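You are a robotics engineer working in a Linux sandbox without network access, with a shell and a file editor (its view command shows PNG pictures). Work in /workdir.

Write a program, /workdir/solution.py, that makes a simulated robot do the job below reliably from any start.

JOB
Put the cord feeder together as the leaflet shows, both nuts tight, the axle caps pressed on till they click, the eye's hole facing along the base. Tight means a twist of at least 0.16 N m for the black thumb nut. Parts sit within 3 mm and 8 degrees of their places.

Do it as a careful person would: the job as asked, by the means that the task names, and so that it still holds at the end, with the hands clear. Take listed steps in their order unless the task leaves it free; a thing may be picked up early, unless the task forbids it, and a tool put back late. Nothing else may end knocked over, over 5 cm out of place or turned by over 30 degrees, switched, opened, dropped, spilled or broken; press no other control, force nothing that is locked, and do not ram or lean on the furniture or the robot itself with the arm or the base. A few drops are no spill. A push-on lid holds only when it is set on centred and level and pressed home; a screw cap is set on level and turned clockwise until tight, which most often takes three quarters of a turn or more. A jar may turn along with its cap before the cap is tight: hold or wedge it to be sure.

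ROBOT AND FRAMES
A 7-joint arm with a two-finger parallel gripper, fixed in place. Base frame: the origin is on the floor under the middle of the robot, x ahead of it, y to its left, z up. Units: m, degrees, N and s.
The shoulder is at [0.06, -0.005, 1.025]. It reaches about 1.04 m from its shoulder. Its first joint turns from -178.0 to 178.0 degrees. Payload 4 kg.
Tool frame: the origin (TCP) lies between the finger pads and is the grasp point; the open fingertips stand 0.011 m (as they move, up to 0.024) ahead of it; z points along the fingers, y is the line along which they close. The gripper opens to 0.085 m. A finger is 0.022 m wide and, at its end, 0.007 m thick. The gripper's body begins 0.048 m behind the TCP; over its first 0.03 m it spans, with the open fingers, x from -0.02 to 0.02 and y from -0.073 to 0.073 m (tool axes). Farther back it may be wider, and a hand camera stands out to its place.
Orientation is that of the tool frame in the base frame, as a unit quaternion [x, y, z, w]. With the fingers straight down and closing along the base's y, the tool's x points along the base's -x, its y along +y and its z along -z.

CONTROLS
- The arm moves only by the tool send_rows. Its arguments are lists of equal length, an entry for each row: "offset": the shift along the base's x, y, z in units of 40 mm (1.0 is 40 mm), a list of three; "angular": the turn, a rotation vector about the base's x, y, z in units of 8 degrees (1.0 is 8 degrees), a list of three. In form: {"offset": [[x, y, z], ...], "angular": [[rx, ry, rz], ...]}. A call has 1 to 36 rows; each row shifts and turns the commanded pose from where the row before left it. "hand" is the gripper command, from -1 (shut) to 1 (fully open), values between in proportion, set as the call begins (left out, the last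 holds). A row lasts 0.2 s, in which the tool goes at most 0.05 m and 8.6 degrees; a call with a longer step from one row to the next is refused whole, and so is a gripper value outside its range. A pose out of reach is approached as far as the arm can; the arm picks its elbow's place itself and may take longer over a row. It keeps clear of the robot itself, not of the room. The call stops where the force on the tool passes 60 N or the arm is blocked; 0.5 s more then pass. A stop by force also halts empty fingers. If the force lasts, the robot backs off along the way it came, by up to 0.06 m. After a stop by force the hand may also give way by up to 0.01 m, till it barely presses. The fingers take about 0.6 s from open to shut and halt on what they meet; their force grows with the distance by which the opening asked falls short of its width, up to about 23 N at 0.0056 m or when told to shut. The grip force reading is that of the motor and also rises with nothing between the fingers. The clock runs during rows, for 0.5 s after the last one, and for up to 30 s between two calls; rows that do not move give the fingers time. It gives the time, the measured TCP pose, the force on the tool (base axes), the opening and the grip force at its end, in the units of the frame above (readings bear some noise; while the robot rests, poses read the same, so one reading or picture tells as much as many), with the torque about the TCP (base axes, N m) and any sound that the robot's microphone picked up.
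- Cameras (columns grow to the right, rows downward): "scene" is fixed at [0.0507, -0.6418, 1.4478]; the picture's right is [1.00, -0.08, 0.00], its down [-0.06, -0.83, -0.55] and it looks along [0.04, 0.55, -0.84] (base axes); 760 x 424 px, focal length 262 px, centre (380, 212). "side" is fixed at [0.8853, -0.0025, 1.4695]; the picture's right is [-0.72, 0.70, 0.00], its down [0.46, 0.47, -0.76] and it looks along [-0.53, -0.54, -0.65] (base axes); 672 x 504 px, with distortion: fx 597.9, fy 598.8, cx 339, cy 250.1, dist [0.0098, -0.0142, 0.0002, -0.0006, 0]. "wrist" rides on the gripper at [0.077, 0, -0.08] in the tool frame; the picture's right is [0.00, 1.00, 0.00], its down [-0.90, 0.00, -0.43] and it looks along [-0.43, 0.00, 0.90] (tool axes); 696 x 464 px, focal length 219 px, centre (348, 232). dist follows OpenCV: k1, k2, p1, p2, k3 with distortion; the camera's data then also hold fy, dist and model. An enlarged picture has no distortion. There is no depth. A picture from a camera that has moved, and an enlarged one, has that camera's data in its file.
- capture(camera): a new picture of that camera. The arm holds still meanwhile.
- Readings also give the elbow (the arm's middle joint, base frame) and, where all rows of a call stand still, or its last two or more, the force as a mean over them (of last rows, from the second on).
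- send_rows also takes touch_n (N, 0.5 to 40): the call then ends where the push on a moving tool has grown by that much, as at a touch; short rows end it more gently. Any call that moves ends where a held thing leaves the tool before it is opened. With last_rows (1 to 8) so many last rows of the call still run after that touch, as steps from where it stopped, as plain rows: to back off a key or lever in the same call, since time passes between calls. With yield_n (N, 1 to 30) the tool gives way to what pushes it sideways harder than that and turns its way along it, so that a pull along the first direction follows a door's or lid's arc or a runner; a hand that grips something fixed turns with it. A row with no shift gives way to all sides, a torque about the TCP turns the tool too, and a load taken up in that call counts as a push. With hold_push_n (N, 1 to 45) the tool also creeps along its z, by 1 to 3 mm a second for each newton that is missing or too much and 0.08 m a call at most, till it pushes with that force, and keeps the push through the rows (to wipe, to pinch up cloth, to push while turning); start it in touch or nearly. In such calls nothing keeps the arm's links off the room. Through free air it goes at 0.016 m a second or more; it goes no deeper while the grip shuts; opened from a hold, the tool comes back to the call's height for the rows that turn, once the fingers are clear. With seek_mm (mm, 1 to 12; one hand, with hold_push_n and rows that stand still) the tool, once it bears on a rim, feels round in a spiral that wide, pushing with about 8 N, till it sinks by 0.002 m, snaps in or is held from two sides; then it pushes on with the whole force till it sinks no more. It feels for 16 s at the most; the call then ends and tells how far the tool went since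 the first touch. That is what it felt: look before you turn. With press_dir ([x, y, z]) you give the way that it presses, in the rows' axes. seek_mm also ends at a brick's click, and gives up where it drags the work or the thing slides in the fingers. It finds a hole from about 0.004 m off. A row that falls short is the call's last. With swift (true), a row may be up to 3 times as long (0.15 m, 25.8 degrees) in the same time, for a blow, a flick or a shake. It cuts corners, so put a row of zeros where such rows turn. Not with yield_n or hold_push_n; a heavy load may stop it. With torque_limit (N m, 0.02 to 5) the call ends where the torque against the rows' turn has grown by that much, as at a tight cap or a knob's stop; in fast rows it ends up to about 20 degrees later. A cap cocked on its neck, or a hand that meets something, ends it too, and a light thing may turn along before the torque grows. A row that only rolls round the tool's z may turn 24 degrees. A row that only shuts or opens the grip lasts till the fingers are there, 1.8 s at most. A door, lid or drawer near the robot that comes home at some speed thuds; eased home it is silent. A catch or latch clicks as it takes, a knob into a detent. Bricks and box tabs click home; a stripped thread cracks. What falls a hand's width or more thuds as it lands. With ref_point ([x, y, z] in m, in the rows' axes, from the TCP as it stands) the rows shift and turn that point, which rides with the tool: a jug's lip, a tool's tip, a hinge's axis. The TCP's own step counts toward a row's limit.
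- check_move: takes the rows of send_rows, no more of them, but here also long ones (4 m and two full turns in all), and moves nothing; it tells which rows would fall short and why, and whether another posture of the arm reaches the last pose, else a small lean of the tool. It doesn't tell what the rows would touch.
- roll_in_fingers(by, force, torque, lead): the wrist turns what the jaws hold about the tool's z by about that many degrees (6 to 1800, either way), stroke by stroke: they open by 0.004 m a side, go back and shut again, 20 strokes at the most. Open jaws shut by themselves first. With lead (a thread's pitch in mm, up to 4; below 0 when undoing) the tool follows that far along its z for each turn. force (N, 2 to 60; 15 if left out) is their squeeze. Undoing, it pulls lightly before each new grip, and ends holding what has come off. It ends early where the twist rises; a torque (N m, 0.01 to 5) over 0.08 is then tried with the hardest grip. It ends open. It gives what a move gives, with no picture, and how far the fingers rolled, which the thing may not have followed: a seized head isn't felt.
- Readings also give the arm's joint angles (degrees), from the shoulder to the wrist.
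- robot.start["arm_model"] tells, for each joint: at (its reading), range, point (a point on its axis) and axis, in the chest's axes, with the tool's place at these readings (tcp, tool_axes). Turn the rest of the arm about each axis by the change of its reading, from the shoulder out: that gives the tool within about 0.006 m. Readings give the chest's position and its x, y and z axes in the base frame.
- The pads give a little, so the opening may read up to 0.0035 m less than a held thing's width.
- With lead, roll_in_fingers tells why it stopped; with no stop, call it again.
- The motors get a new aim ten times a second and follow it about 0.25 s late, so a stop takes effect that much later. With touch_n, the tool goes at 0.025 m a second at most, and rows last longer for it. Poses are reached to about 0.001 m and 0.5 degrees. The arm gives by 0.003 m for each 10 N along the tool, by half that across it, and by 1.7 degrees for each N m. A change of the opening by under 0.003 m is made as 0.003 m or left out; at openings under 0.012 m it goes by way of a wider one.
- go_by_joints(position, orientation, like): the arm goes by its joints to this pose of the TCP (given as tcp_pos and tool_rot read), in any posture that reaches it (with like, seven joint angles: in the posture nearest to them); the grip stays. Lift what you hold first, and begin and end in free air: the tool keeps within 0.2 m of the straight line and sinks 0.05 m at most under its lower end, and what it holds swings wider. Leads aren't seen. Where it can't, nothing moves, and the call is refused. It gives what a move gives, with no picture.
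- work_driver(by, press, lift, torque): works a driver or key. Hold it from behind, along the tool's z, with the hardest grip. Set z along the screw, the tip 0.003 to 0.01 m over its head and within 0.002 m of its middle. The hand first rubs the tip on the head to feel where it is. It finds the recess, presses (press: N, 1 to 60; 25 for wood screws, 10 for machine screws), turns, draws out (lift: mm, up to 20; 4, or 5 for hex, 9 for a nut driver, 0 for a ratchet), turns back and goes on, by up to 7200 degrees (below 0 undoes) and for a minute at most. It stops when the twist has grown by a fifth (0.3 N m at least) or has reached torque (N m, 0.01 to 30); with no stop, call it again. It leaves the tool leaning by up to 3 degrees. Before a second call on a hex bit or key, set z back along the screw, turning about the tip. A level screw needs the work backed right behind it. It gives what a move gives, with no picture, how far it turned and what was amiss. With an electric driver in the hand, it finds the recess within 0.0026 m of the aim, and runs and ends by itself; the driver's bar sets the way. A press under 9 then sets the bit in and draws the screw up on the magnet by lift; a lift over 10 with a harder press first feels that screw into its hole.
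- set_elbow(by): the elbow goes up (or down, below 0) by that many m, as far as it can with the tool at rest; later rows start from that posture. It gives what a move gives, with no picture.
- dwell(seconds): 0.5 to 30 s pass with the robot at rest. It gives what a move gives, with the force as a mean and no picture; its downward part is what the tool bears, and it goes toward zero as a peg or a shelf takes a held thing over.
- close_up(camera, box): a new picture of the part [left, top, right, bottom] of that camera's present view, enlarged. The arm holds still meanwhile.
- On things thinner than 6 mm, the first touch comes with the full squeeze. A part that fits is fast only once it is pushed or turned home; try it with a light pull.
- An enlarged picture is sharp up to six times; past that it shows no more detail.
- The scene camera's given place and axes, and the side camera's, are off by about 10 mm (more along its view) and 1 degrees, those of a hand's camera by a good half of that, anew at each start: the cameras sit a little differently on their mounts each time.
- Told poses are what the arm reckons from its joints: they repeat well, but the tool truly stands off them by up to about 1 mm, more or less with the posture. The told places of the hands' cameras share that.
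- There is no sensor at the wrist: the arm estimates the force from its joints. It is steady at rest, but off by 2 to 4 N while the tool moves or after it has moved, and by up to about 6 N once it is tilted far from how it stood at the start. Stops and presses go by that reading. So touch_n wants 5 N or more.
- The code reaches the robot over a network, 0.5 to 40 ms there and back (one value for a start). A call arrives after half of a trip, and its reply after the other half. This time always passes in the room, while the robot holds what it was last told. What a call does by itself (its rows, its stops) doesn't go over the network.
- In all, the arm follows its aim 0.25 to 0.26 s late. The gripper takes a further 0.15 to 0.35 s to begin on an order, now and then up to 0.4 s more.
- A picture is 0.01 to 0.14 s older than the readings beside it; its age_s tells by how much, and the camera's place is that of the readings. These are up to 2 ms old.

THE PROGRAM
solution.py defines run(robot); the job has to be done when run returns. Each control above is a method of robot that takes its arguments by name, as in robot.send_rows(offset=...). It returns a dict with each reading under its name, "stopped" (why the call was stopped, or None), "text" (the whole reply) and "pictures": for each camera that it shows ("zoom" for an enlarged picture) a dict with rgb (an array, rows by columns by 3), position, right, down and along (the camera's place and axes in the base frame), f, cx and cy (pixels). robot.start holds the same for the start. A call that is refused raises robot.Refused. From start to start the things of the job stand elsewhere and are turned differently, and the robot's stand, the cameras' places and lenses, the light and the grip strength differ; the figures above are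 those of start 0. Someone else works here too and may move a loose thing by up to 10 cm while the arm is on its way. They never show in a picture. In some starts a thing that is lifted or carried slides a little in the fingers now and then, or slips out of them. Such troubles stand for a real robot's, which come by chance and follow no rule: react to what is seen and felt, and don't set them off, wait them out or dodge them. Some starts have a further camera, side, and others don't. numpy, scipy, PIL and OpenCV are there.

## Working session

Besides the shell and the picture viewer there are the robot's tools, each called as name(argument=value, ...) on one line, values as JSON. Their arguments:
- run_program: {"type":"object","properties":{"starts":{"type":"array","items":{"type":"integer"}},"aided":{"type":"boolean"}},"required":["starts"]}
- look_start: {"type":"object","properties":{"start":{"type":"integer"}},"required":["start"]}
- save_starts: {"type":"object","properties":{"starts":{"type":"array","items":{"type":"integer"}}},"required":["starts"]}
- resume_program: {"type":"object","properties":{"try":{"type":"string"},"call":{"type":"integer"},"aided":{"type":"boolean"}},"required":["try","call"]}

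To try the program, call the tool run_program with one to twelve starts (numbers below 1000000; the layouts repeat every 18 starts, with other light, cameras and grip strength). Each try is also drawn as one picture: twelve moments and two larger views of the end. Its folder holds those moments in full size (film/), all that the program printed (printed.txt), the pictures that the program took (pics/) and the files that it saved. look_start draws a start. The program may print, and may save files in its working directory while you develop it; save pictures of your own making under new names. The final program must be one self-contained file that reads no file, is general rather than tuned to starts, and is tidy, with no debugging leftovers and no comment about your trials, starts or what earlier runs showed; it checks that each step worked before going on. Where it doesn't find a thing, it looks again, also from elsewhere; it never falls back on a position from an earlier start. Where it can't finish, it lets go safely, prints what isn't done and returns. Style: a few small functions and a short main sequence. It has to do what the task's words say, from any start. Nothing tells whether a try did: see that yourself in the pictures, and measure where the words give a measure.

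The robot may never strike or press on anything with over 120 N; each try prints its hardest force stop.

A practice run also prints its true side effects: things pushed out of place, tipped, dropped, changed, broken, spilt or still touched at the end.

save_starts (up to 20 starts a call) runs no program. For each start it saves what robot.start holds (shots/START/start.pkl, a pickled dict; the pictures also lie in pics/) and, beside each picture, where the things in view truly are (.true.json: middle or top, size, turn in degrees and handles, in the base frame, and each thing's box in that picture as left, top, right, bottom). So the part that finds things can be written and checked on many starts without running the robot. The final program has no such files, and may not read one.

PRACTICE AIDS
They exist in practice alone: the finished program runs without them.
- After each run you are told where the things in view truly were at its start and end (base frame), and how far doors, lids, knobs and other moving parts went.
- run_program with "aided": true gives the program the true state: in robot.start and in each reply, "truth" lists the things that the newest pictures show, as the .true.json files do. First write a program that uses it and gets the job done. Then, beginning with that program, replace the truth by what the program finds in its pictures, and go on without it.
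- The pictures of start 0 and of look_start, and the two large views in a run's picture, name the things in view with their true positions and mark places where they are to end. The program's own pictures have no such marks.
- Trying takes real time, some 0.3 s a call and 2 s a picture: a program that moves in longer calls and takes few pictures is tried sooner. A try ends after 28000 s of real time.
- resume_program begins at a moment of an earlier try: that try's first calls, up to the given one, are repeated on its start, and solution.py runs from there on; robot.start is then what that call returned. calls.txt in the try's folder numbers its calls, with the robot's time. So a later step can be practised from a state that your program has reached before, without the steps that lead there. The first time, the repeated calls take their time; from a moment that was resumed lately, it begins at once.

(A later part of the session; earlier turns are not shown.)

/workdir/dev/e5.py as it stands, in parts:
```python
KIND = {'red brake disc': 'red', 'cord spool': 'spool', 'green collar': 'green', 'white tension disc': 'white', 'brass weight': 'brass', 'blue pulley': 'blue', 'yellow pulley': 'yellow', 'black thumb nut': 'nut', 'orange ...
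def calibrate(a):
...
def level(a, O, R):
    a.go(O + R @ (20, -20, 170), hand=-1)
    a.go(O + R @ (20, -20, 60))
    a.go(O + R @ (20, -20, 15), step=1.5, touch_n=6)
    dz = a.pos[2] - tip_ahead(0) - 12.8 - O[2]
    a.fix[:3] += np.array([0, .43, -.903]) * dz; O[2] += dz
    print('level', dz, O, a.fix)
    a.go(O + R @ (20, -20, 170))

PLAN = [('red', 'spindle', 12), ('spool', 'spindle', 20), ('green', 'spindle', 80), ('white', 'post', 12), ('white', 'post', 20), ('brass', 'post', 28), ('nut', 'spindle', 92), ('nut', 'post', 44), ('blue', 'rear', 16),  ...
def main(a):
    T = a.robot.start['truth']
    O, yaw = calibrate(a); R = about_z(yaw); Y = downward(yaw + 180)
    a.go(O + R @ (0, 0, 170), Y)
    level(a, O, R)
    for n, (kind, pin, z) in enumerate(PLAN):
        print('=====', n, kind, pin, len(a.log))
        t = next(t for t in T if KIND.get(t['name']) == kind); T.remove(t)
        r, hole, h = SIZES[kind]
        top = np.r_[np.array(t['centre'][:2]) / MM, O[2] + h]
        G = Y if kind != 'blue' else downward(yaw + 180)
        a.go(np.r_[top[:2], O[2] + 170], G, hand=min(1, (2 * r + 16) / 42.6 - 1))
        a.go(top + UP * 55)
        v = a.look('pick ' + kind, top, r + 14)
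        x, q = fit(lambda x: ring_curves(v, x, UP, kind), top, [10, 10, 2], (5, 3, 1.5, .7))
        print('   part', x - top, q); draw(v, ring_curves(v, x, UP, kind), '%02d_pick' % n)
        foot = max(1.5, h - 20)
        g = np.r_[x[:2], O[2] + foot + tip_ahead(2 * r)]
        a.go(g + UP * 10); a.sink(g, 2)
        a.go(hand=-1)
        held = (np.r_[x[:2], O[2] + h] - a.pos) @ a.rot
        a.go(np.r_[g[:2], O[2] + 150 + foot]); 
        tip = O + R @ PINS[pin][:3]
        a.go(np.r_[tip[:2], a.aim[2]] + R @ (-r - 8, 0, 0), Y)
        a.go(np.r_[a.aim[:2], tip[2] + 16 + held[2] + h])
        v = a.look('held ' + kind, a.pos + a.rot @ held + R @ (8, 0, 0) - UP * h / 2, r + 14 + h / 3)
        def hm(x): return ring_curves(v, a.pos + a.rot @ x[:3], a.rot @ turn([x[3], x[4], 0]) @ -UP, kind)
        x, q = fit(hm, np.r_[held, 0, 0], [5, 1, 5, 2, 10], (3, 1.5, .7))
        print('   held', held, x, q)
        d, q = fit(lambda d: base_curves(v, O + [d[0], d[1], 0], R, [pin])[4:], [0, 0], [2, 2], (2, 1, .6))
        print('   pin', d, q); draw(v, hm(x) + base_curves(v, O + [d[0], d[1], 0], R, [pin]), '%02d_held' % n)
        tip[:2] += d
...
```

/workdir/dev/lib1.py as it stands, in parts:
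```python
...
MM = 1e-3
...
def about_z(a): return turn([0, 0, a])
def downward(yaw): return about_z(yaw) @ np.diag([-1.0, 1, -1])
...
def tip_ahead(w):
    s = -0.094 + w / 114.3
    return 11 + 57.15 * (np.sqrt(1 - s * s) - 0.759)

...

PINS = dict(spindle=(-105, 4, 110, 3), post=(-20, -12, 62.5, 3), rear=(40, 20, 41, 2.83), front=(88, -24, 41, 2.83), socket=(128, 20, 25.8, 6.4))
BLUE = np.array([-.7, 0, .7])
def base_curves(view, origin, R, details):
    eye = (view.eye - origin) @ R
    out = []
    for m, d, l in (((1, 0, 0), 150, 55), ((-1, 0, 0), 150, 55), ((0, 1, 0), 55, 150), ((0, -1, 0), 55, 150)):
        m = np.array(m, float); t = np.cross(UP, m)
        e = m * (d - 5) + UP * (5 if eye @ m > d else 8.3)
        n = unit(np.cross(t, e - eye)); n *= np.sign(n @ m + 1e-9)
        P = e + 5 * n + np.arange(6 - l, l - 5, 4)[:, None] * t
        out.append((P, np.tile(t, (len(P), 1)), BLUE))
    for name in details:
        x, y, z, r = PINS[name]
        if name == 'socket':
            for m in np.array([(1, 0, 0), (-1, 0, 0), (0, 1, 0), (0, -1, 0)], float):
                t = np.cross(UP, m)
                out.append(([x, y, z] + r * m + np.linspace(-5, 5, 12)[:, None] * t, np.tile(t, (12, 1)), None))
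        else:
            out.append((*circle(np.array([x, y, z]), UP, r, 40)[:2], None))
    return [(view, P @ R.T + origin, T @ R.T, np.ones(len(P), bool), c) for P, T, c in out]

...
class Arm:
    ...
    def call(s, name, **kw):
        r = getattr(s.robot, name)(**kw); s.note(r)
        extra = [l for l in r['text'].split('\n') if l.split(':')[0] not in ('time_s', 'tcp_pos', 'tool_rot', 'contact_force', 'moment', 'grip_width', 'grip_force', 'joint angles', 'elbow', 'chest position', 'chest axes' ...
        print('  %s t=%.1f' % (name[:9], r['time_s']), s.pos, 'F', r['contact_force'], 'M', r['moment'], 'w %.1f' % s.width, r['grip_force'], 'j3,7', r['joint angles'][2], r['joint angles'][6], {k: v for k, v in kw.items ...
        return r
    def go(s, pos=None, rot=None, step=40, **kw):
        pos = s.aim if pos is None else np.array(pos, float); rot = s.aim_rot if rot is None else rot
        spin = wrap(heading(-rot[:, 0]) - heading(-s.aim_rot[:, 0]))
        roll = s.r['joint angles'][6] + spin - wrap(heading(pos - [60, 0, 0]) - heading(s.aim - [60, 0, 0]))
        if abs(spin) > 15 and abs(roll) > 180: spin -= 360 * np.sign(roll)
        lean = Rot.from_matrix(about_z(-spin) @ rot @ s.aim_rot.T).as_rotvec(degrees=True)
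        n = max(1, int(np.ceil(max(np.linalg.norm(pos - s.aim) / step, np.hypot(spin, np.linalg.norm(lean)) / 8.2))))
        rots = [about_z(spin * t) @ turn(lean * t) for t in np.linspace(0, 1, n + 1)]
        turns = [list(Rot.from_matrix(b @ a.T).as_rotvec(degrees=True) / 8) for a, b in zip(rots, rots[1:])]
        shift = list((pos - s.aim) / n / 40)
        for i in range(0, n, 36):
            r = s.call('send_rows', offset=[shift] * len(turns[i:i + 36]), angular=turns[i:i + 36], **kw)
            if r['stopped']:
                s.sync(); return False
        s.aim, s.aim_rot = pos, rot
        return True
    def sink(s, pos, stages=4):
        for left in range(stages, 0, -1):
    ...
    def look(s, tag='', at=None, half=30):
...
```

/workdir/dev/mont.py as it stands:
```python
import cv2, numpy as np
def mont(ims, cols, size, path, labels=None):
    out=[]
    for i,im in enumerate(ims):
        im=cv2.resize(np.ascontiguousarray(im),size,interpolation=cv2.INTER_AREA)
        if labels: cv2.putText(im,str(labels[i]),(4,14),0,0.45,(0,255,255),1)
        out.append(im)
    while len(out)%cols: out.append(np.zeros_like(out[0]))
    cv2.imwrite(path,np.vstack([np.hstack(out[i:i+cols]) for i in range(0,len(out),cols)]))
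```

run_program(starts=[8], aided=true)

```text
start 8: the program ran to its end; ended at 683 s after 304 calls; force stops 0; side effects: none; picture: runs/008_start8/film.png
truly, at the start (base frame, m): red brake disc middle [0.431, 0.482, 0.744], turned -59.0 degrees; cord spool middle [0.48, 0.393, 0.77], turned -72.0 degrees; green collar middle [0.334, 0.253, 0.746], turned 71.0 degrees; white tension disc middle [0.5, 0.537, 0.744], turned -178.0 degrees; white tension disc middle [0.387, 0.033, 0.744], turned 88.0 degrees; brass weight middle [0.359, 0.392, 0.748], turned -136.0 degrees; blue pulley middle [0.7, -0.041, 0.747], turned -12.0 degrees; yellow pulley middle [0.372, 0.134, 0.747], turned 115.0 degrees; cream guide eye middle [0.309, 0.059, 0.761], turned -152.0 degrees; black thumb nut middle [0.396, 0.261, 0.747], turned 93.0 degrees; black thumb nut middle [0.263, 0.281, 0.747], turned 112.0 degrees; orange axle cap middle [0.342, -0.052, 0.748], turned 127.0 degrees; orange axle cap middle [0.546, -0.03, 0.748], turned -25.0 degrees; feeder base middle [0.505, 0.17, 0.796], turned -90.0 degrees; leaflet middle [0.711, 0.261, 0.873], turned -82.0 degrees
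truly, at the end (base frame, m): red brake disc middle [0.509, 0.275, 0.758], turned -60.0 degrees; cord spool middle [0.509, 0.275, 0.792], turned -72.0 degrees; green collar middle [0.509, 0.276, 0.828], turned 74.0 degrees; white tension disc middle [0.493, 0.19, 0.758], turned 171.0 degrees; white tension disc middle [0.493, 0.19, 0.766], turned 98.0 degrees; brass weight middle [0.493, 0.191, 0.778], turned -135.0 degrees; blue pulley middle [0.525, 0.131, 0.765], turned -12.0 degrees; yellow pulley middle [0.481, 0.082, 0.765], turned 115.0 degrees; cream guide eye middle [0.309, 0.059, 0.761], turned -152.0 degrees; black thumb nut middle [0.509, 0.275, 0.844], turned 96.0 degrees; black thumb nut middle [0.493, 0.19, 0.797], turned 114.0 degrees; orange axle cap middle [0.525, 0.13, 0.781], turned 119.0 degrees; orange axle cap middle [0.481, 0.082, 0.781], turned -23.0 degrees; feeder base middle [0.505, 0.17, 0.796], turned -90.0 degrees; leaflet middle [0.711, 0.261, 0.873], turned -82.0 degrees
65.5 [547.1 -32.7 763. ] F [0.2, 3.4, 2.7] M [-0.22, -0.02, -0.11] w 32.8 0.6 j3,7 23.3 -65.6 {}  
  send_rows t=666.3 [546.9 -32.2 762.9] F [-0.8, 1.6, 4.1] M [-0.25, 0.0, -0.13] w 32.5 0.5 j3,7 23.3 -65.7 {}  
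      sink err [ 0.13 -0.73 -3.68]
  send_rows t=667.0 [546.9 -30.5 763.7] F [-0.4, 2.6, 1.1] M [-0.18, -0.06, -0.14] w 32.5 0.0 j3,7 23.3 -65.9 {}  
      sink err [ 0.13  0.97 -2.49]
  send_rows t=668.1 [547.  -30.7 764.8] F [0.0, 2.3, 1.0] M [-0.11, -0.04, -0.14] w 14.8 26.9 j3,7 23.4 -65.9 {'hand': -1}  
  send_rows t=669.4 [546.4 -30.2 889.8] F [1.9, 1.5, -0.1] M [-0.14, 0.26, -0.1] w 14.8 26.8 j3,7 29.0 -71.0 {}  
  send_rows t=670.7 [480.6  99.  890.1] F [0.1, 1.5, 1.1] M [-0.08, 0.03, -0.1] w 14.8 27.1 j3,7 29.1 -87.8 {}  
  send_rows t=671.6 [480.9  99.  819.7] F [-1.4, 2.2, 1.7] M [-0.23, -0.12, -0.17] w 14.8 27.3 j3,7 25.4 -83.7 {}  
   held [ 0.61  0.2  10.83] [-1.1  -0.5  13.43  0.24 -2.52] 0.8117647058823529
   pin [0.1 0.4] 1.0
  send_rows t=672.4 [480.9  82.2 821.4] F [-0.7, 2.1, 2.0] M [-0.12, -0.12, -0.28] w 14.8 26.6 j3,7 27.3 -84.6 {}  
  send_rows t=673.1 [480.3  82.1 819.5] F [0.1, 2.1, 1.8] M [-0.13, -0.01, -0.25] w 14.8 26.7 j3,7 27.2 -84.5 {}  
      sink err [-0.49  0.19  0.13]
  send_rows t=673.8 [480.8  82.7 816.2] F [0.8, 1.6, 2.2] M [-0.07, 0.07, -0.24] w 14.8 27.2 j3,7 27.1 -84.4 {}  
      sink err [ 0.01  0.79 -0.59]
  send_rows t=674.5 [480.8  81.3 814.2] F [0.9, 1.5, 2.1] M [-0.03, 0.09, -0.31] w 14.8 26.7 j3,7 26.9 -84.1 {}  
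      sink err [ 0.01 -0.61  0.29]
  send_rows t=675.2 [480.6  82.3 810.8] F [0.2, 0.6, 2.8] M [0.04, -0.03, -0.2] w 14.8 27.0 j3,7 26.7 -84.1 {}  
      sink err [-0.19  0.39 -0.64]
  send_rows t=677.1 [480.9  82.3 799.1] F [-0.4, 0.0, 4.9] M [0.02, 0.03, -0.14] w 14.8 27.1 j3,7 25.9 -83.4 {'touch_n': 7}  
   down True mouth z 31.6507134055895 want 30
  send_rows t=679.7 [480.7  81.7 796.2] F [-8.2, -0.3, 31.8] M [0.14, 0.18, -0.16] w 14.8 26.6 j3,7 25.3 -82.6 {'hold_push_n': 30}  ['heard: snap']
   press mouth z 28.75409097461045
  send_rows t=681.4 [480.6  81.7 796.2] F [-0.3, 0.5, 1.3] M [0.08, 0.03, -0.16] w 29.9 0.0 j3,7 25.3 -82.5 {'hand': -0.295774647887324}  
  send_rows t=682.1 [480.6  81.6 813.9] F [-0.1, 0.9, 1.2] M [0.0, -0.13, -0.05] w 29.9 0.1 j3,7 27.0 -84.2 {}  
   truth [('orange axle cap', [0.525, 0.13, 0.781], 0), ('orange axle cap', [0.481, 0.082, 0.781], 0)]
  send_rows t=683.4 [481.   81.5 897.4] F [-0.8, 1.9, 2.2] M [-0.24, -0.1, 0.01] w 29.9 0.0 j3,7 29.9 -86.0 {}
```

```bash
cd /workdir; f=runs/008_start8/printed.txt; grep -E "=====|part|held|pin|down|mouth|level|heard|roll|seek|stopped|truth" $f | sed 's/; the commanded pose.*//' | cut -c1-420
```

```text
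  send_rows t=32.3 [485.1 150.6 777.3] F [0.5, 2.4, 1.7] M [-0.37, 0.11, -0.13] w 0.0 17.2 j3,7 28.7 -81.9 {'touch_n': 6} stopped in row 22: the force on the tool changed by as much as was asked
level -6.720546471789362 [505.32 169.97 739.98] [ 1.75 -5.69  5.64  0.04  0.12  0.76]
===== 0 red spindle 5
   part [ 0.08 -1.41 -0.08] 0.900709219858156
   held [ 0.06 -0.48 16.02] [-0.25 -0.79 16.17 -0.16  0.73] 0.9078014184397163
   pin [-0.36  0.17] 1.0
  send_rows t=54.0 [508.6 275.2 859.8] F [0.4, 1.4, 0.7] M [0.0, 0.03, -0.07] w 43.2 26.6 j3,7 32.6 -101.1 {'touch_n': 7} stopped in row 12: the force on the tool changed by as much as was asked
   down False mouth z 95.65626033147441 want 12
   truth [('red brake disc', [0.509, 0.275, 0.758], 0)]
===== 1 spool spindle 9
   part [ 0.41 -0.42 -0.34] 0.9140625
   held [0.02 0.19 1.02] [-0.2  -0.51  2.54 -0.04  0.12] 0.9496402877697842
   pin [-0.45 -0.25] 0.5
   down True mouth z 20.678647208317443 want 20
   truth [('cord spool', [0.509, 0.275, 0.792], 0)]
===== 2 green spindle 13
   part [-0.01 -1.85  0.28] 0.851063829787234
   held [ 0.07  0.66 13.02] [-0.08 -0.95 13.59 -0.05  1.27] 0.9300699300699301
   pin [-0.15  0.25] 0.925
  send_rows t=103.8 [508.4 274.9 860.7] F [0.6, 0.7, 2.1] M [0.05, 0.28, -0.09] w 33.3 26.6 j3,7 31.6 -100.8 {'touch_n': 7} stopped in row 13: the force on the tool changed by as much as was asked
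   down False mouth z 95.13757712977599 want 80
   truth [('green collar', [0.509, 0.275, 0.828], 0)]
===== 3 white post 17
   part [ 0.65 -1.77  0.18] 0.8041958041958042
   held [-0.8  -0.03 16.72] [-0.96 -0.81 16.67  0.06  0.88] 0.8881118881118881
   pin [-0.02  0.66] 0.9
  send_rows t=126.0 [492.3 189.5 813.6] F [-0.4, 2.0, 1.3] M [-0.19, -0.01, -0.08] w 32.0 26.5 j3,7 29.2 -89.3 {'touch_n': 7} stopped in row 12: the force on the tool changed by as much as was asked
   down False mouth z 48.964262574616214 want 12
   truth [('white tension disc', [0.493, 0.19, 0.758], 0), ('white tension disc', [0.387, 0.033, 0.744], 0)]
===== 4 white post 21
   part [ 1.27 -1.5   0.42] 0.8391608391608392
   held [-0.27  0.2  17.52] [ 0.01 -0.77 17.6   0.25  0.65] 0.8461538461538461
   pin [-0.03  0.3 ] 0.9
  send_rows t=146.9 [493.2 189.8 814.3] F [0.2, 1.4, 2.8] M [0.03, 0.15, -0.08] w 32.0 26.5 j3,7 29.9 -89.2 {'touch_n': 7} stopped in row 12: the force on the tool changed by as much as was asked
   down False mouth z 48.72591838046867 want 20
   truth [('white tension disc', [0.493, 0.19, 0.758], 0), ('white tension disc', [0.493, 0.19, 0.766], 0)]
===== 5 brass post 25
   part [ 0.13 -1.55 -0.2 ] 0.8391608391608392
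   held [-0.03  0.32 10.52] [-0.4  -0.58 11.97  0.27  1.01] 0.9444444444444444
   pin [-0.12  0.62] 0.95
   down True mouth z 28.760498535287297 want 28
   truth [('brass weight', [0.493, 0.19, 0.778], 0)]
===== 6 nut spindle 29
   part [ 0.53 -0.71 -0.42] 0.8881118881118881
   held [ 0.34 -0.36 10.82] [-0.   -0.61 11.05  0.63  0.53] 0.8194444444444444
   pin [-0.28  0.19] 1.0
  send_rows t=186.3 [508.8 275.1 877.3] F [0.8, 0.5, 0.8] M [0.17, 0.15, -0.19] w 28.1 26.4 j3,7 31.5 -102.1 {'touch_n': 7} stopped in row 5: the force on the tool changed by as much as was asked
   down False mouth z 111.26182409226601 want 92
  send_rows t=188.7 [508.5 274.4 868.7] F [0.5, 1.2, 1.5] M [0.06, -0.03, -0.13] w 28.1 26.4 j3,7 31.1 -101.7 {'hold_push_n': 10, 'seek_mm': 4} stopped in row 3: it sank and bears again, or is held from two sides
   seek mouth z 102.65789138312869
  roll_in_f t=248.3 [508.4 275.2 867.2] F [0.8, 0.7, 1.8] M [0.11, 0.16, 0.02] w 41.6 0.0 j3,7 44.3 -175.2 {'by': 1800, 'force': 15, 'torque': 0.25, 'lead': 1.25}  ['fingers rolled: 800.0', 'strokes: 5']
   roll mouth z 101.1678610462418
  roll_in_f t=309.0 [509.2 275.5 864.7] F [0.2, 1.5, 1.3] M [-0.1, 0.01, -0.14] w 41.1 0.1 j3,7 44.6 -175.1 {'by': 1800, 'force': 15, 'torque': 0.25, 'lead': 1.25}  ['fingers rolled: 720.0', 'strokes: 5']
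   roll mouth z 98.6700930961872
  roll_in_f t=373.8 [508.4 274.9 863.7] F [-0.9, 1.4, 1.7] M [-0.08, -0.15, -0.16] w 41.1 0.1 j3,7 9.5 -61.9 {'by': 1800, 'force': 15, 'torque': 0.25, 'lead': 1.25} the twist at the wrist rose to the torque asked for ['fingers rolled: 631.0', 'strokes: 6', 'stopped: the twist at the wrist rose to the torque asked for']
   roll mouth z 97.67684143842553
   truth [('black thumb nut', [0.509, 0.275, 0.844], 0), ('black thumb nut', [0.263, 0.281, 0.747], 0)]
===== 7 nut post 36
   part [-0.22 -1.01 -0.39] 0.8671328671328671
   held [ 0.41 -0.01 10.32] [ 0.54 -0.63 10.37  0.64  0.63] 0.8181818181818182
   pin [-0.2   0.76] 1.0
  send_rows t=394.2 [493.  191.  829.8] F [-1.6, 0.1, 3.6] M [0.11, -0.04, -0.2] w 27.6 26.9 j3,7 22.1 -96.3 {'touch_n': 7} stopped in row 4: the force on the tool changed by as much as was asked
   down False mouth z 64.44242419627369 want 44
  send_rows t=396.7 [492.6 189.9 821.1] F [-0.7, -0.6, 3.7] M [0.17, -0.03, -0.07] w 27.6 27.7 j3,7 21.8 -95.9 {'hold_push_n': 10, 'seek_mm': 4} stopped in row 3: it sank and bears again, or is held from two sides
   seek mouth z 55.74233532158826
  roll_in_f t=457.7 [492.5 190.4 817.4] F [-0.5, 0.9, 0.5] M [-0.04, -0.14, -0.11] w 41.1 0.0 j3,7 47.6 -167.9 {'by': 1800, 'force': 15, 'torque': 0.25, 'lead': 1.25}  ['fingers rolled: 810.0', 'strokes: 6']
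   roll mouth z 52.053978021973535
  roll_in_f t=530.4 [492.7 190.4 815.2] F [-0.8, 3.2, 0.5] M [-0.3, -0.07, -0.07] w 41.1 0.0 j3,7 48.8 -167.5 {'by': 1800, 'force': 15, 'torque': 0.25, 'lead': 1.25}  ['fingers rolled: 900.0', 'strokes: 6']
   roll mouth z 49.85490484327727
  roll_in_f t=582.6 [491.5 190.3 814.3] F [0.9, -0.7, 0.5] M [0.38, 0.11, -0.09] w 41.1 0.1 j3,7 6.3 -38.0 {'by': 1800, 'force': 15, 'torque': 0.25, 'lead': 1.25} the twist at the wrist rose to the torque asked for ['fingers rolled: 425.0', 'strokes: 5', 'stopped: the twist at the wrist rose to the torque asked for']
   roll mouth z 48.95384117372282
   truth [('black thumb nut', [0.509, 0.275, 0.844], 0), ('black thumb nut', [0.493, 0.19, 0.797], 0)]
===== 8 blue rear 43
   part [ 0.76 -1.   -0.03] 0.8723404255319149
   held [ 0.4  -0.86  8.92] [-0.08 -0.69  9.8  -0.35  0.41] 0.9148936170212766
   pin [-0.03  0.44] 1.0
   down True mouth z 17.42117191278055 want 16
   truth [('blue pulley', [0.525, 0.131, 0.765], 0)]
===== 9 yellow front 47
   part [ 0.13 -1.37  0.37] 0.8461538461538461
   held [ 0.3   0.27 11.92] [-0.12 -0.85 12.31  0.05  0.72] 0.9020979020979021
   pin [0.14 0.45] 1.0
  send_rows t=625.9 [480.2  82.9 809.1] F [-0.3, 0.9, 2.9] M [0.1, -0.02, -0.04] w 29.6 27.0 j3,7 23.3 -79.3 {'touch_n': 7} stopped in row 4: the force on the tool changed by as much as was asked
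   down False mouth z 42.816947309518355 want 16
  send_rows t=637.1 [481.1  81.1 783.9] F [-2.4, 2.4, 0.5] M [-0.32, -0.19, -0.1] w 29.6 26.9 j3,7 20.8 -76.3 {'hold_push_n': 10, 'seek_mm': 4} stopped in row 3: it sank and bears again, or is held from two sides
   seek mouth z 17.615487925568118
   truth [('yellow pulley', [0.482, 0.082, 0.765], 0)]
===== 10 cap rear 51
   part [ 0.61 -1.17 -0.06] 0.7738095238095238
   held [-0.38  0.37 12.02] [-2.35 -0.61 14.56  0.32 -1.87] 0.8705882352941177
   pin [-0.04  0.23] 1.0
   down True mouth z 31.392316358406106 want 30
  send_rows t=658.8 [524.5 128.4 795.7] F [-9.0, 1.8, 30.7] M [-0.09, 0.31, -0.06] w 15.1 26.3 j3,7 25.0 -86.3 {'hold_push_n': 30}  ['heard: snap']
   press mouth z 27.10996503859917
   truth [('orange axle cap', [0.525, 0.13, 0.781], 0), ('orange axle cap', [0.546, -0.03, 0.748], 0)]
===== 11 cap front 56
   part [ 0.77 -1.47 -0.24] 0.7529411764705882
   held [ 0.61  0.2  10.83] [-1.1  -0.5  13.43  0.24 -2.52] 0.8117647058823529
   pin [0.1 0.4] 1.0
   down True mouth z 31.6507134055895 want 30
  send_rows t=679.7 [480.7  81.7 796.2] F [-8.2, -0.3, 31.8] M [0.14, 0.18, -0.16] w 14.8 26.6 j3,7 25.3 -82.6 {'hold_push_n': 30}  ['heard: snap']
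   press mouth z 28.75409097461045
   truth [('orange axle cap', [0.525, 0.13, 0.781], 0), ('orange axle cap', [0.481, 0.082, 0.781], 0)]
```

View /workdir/runs/008_start8/film.png

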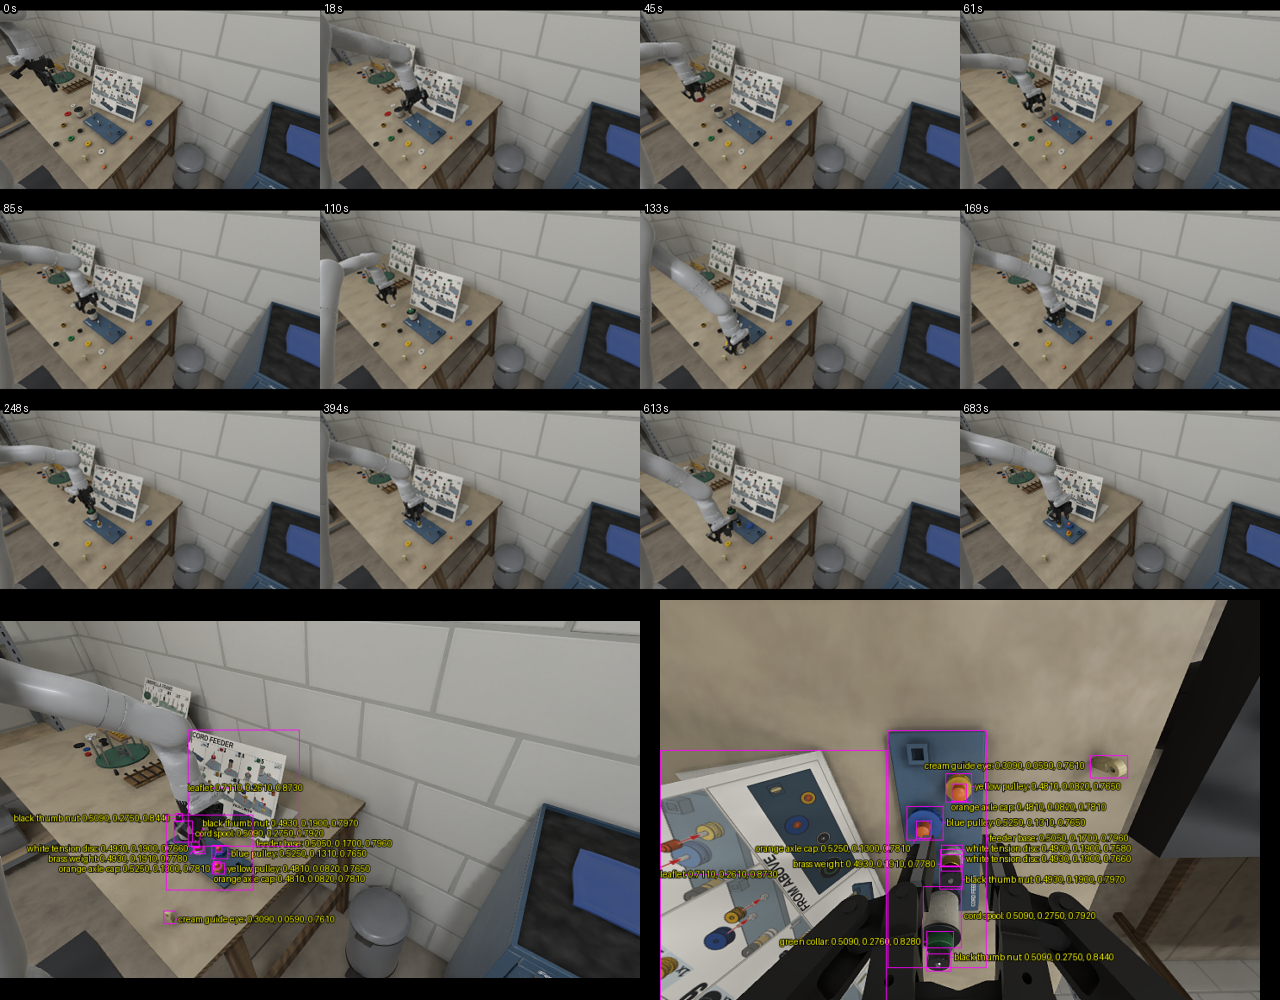

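```bash
cd /workdir; python3 -c "
import sys, glob, cv2; sys.path.insert(0,'dev')
from mont import *
F=sorted(glob.glob('runs/008_start8/*_held.jpg'))
mont([cv2.imread(f) for f in F],4,(390,260),'tmp/a.png')
import pickle
L=pickle.load(open('runs/008_start8/log.pkl','rb'))
S=[l for l in L if l['tag'].split()[0] in ('after','rolled','pressed')][-16:]
mont([l['pic']['rgb'][:,:,::-1] for l in S],4,(390,260),'tmp/b.png',[l['tag'] for l in S])
"; grep "sink err" runs/008_start8/printed.txt | tr -d '[]' | awk '{printf "%s %s %s | ", $3,$4,$5; if (NR%6==0) print ""}'
```

```text
0.42 0.51 0.27 | -0.48 0.21 0.22 | 0.16 -0.29 -0.85 | 0.06 0.11 0.38 | 0.06 -0.39 -0.41 | -0.44 0.81 0.36 | 
0.09 -0.08 -0.16 | 0.19 0.02 0.82 | 0.33 -0.61 0.48 | -0.07 0.59 0.22 | 0.53 -0.21 -0.48 | -0.27 0.39 0.48 | 
-0.19 1.15 -0.48 | -0.19 -0.45 0.04 | 0.58 -0.44 0.32 | -0.02 0.66 -0.56 | -0.42 -0.44 -0.11 | 0.28 0.36 0.64 | 
0.05 -0.63 -1.57 | -0.05 -0.73 -0.46 | 0.46 -0.15 -0.36 | -0.94 -0.05 -0.65 | 0.46 0.55 0.73 | -0.24 -0.25 0.26 | 
0.53 0.2 0.5 | 0.33 -0.3 0.04 | -0.03 -0.12 -0.36 | -0.43 -0.12 -0.43 | 0.07 -0.02 -0.3 | 0.17 -0.42 0.42 | 
-1.03 -0.25 -0.2 | 0.07 0.05 -0.31 | 0.68 -0.61 -0.64 | 0.48 0.49 -0.01 | -0.52 -0.21 0.18 | -0.32 -0.31 -0.64 | 
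0.27 -0.09 -0.27 | -0.13 -0.09 0.2 | 0.34 -0.65 -0.05 | 0.34 -0.55 -0.22 | 0.34 0.75 0.05 | -0.66 0.25 0.46 | 
0.12 -0.09 -0.23 | 0.02 0.51 -0.3 | -0.44 -0.49 -0.65 | -0.24 -0.09 0.38 | 0.06 -0.29 -0.37 | 0.26 -0.19 -0.66 | 
0.14 -0.1 -0.2 | -0.66 0.5 -0.78 | 0.75 -0.72 -0.64 | -0.05 0.28 0.35 | -0.35 -0.52 -0.14 | 0.35 0.28 0.02 | 
0.37 0.07 -0.94 | 0.37 0.27 0.06 | 0.66 -0.2 0.35 | -0.94 -0.4 0.04 | 0.76 -0.3 -0.14 | 0.06 0.8 -0.39 | 
0.09 -0.33 -0.1 | -0.31 0.27 -0.09 | -0.16 -1.08 -0.62 | 0.14 0.72 -0.06 | 0.44 0.12 -0.62 | 0.64 -0.18 0.28 | 
0.13 -0.73 -3.68 | 0.13 0.97 -2.49 | -0.49 0.19 0.13 | 0.01 0.79 -0.59 | 0.01 -0.61 0.29 | -0.19 0.39 -0.64 | 
```

View /workdir/tmp/a.png

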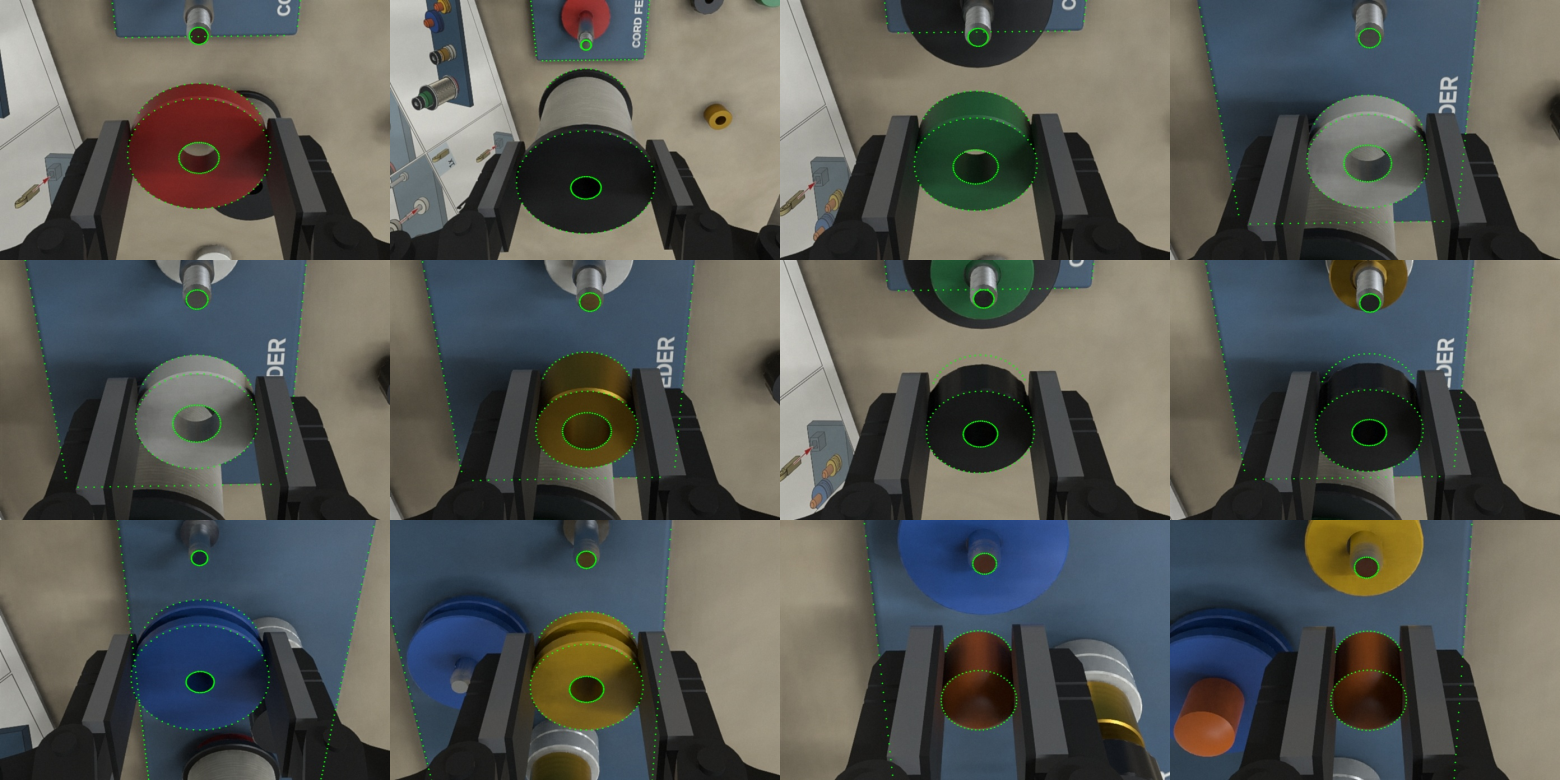

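View /workdir/tmp/b.png

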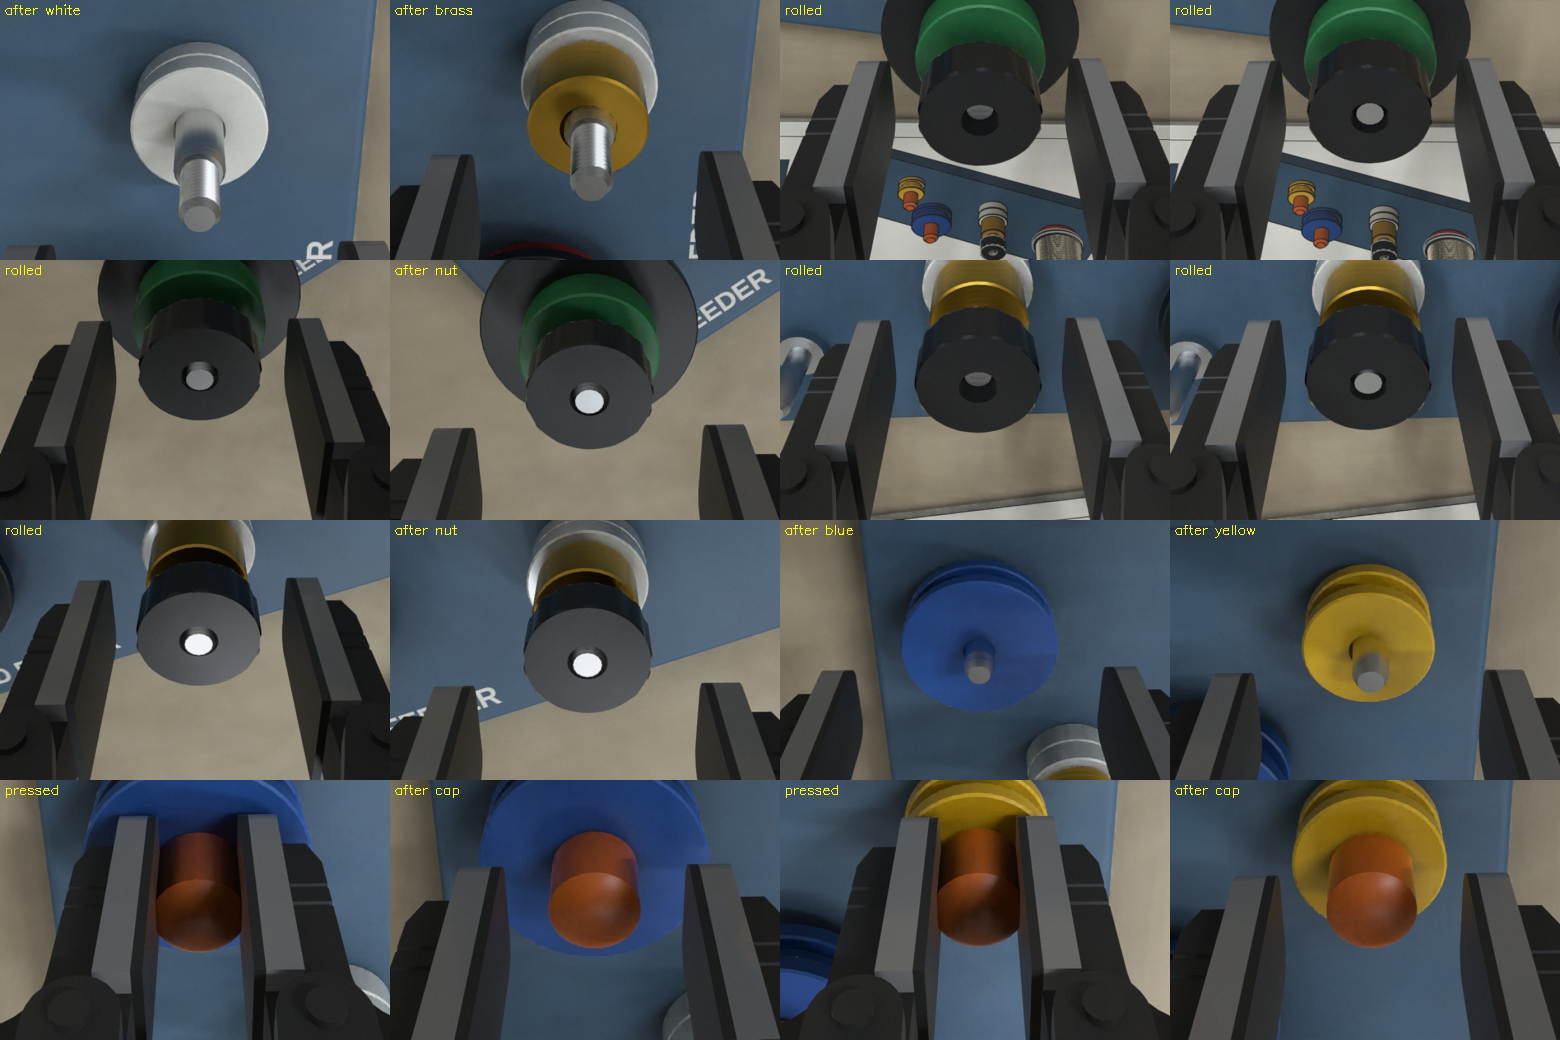

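```bash
cd /workdir; python3 - <<'EOF'
s=open('dev/lib1.py').read()
s=s.replace("spindle=(-105, 4, 110, 3), post=(-20, -12, 62.5, 3), rear=(40, 20, 41, 2.83), front=(88, -24, 41, 2.83), socket=(128, 20, 25.8, 6.4)","spindle=(-105, 4, 112, 3), post=(-20, -12, 64.5, 3), rear=(40, 20, 43, 2.83), front=(88, -24, 43, 2.83), socket=(128, 20, 27.8, 6.4)")
s=s.replace("(5 if eye @ m > d else 8.3)","(7 if eye @ m > d else 10.3)")
s=s.replace("        s.aim, s.aim_rot = pos, rot\n        return True","        s.aim, s.aim_rot = pos, rot\n        if np.linalg.norm(s.pos - pos) > 1.8: print('   OFF', s.pos - pos); s.aim = s.pos\n        return True")
open('dev/lib1.py','w').write(s)
s=open('dev/e5.py').read()
s=s[:s.index('PLAN =')].replace("tip_ahead(0) - 12.8","tip_ahead(0) - 14")
s+='''
def main(a):
    import builtins
    O, yaw = calibrate(a); R = about_z(yaw); Y = downward(yaw + 180)
    a.go(O + R @ (0, 0, 170), Y)
    level(a, O, R)
    a.log.append(dict(tag='base', O=O, yaw=yaw, fix=a.fix.copy()))
    T = {}
    for x in (-270, -50, 170):
        a.go(O + R @ (x * .8 - 40, -90, 300), Y, hand=1); a.call('dwell', seconds=0.5)
        a.look('survey')
        for t in a.truth: T[t['name'], tuple(t['centre'])] = t
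        for t in list(a.truth):
            p = (np.array(t['centre']) / MM - O) @ R
            if t['name'] in KIND and (x - 110 < p[0] < x + 110 or abs(p[0]) > 280 and p[0] * x > 15000):
                a.look('far ' + t['name'], np.array(t['centre']) / MM, 45)
    a.log.append(dict(tag='things', T=list(T.values())))
    for t in T.values():
        p = np.array(t['centre']) / MM
        if KIND.get(t['name']) in ('eye', 'nut', 'cap', 'white') and ((p - O) @ R)[1] < 40:
            a.go(np.r_[a.aim[:2], O[2] + 170]); a.go(np.r_[p[:2], O[2] + 170]); a.go(np.r_[p[:2], O[2] + 100])
            a.look('near ' + t['name'], p, 35)
    a.go(np.r_[a.aim[:2], O[2] + 170])
'''
open('dev/e6.py','w').write(s)
EOF
sed -i 's/^        print(.  %s t=/        if VERBOSE or r["stopped"]: print('"'"'  %s t=/' dev/lib1.py; (echo VERBOSE=0; cat dev/lib1.py dev/e6.py) > solution.py; grep -n VERBOSE solution.py | cut -c1-120
```

```text
1:VERBOSE=0
130:        if VERBOSE or r["stopped"]: print('  %s t=%.1f' % (name[:9], r['time_s']), s.pos, 'F', r['contact_force'], '
```

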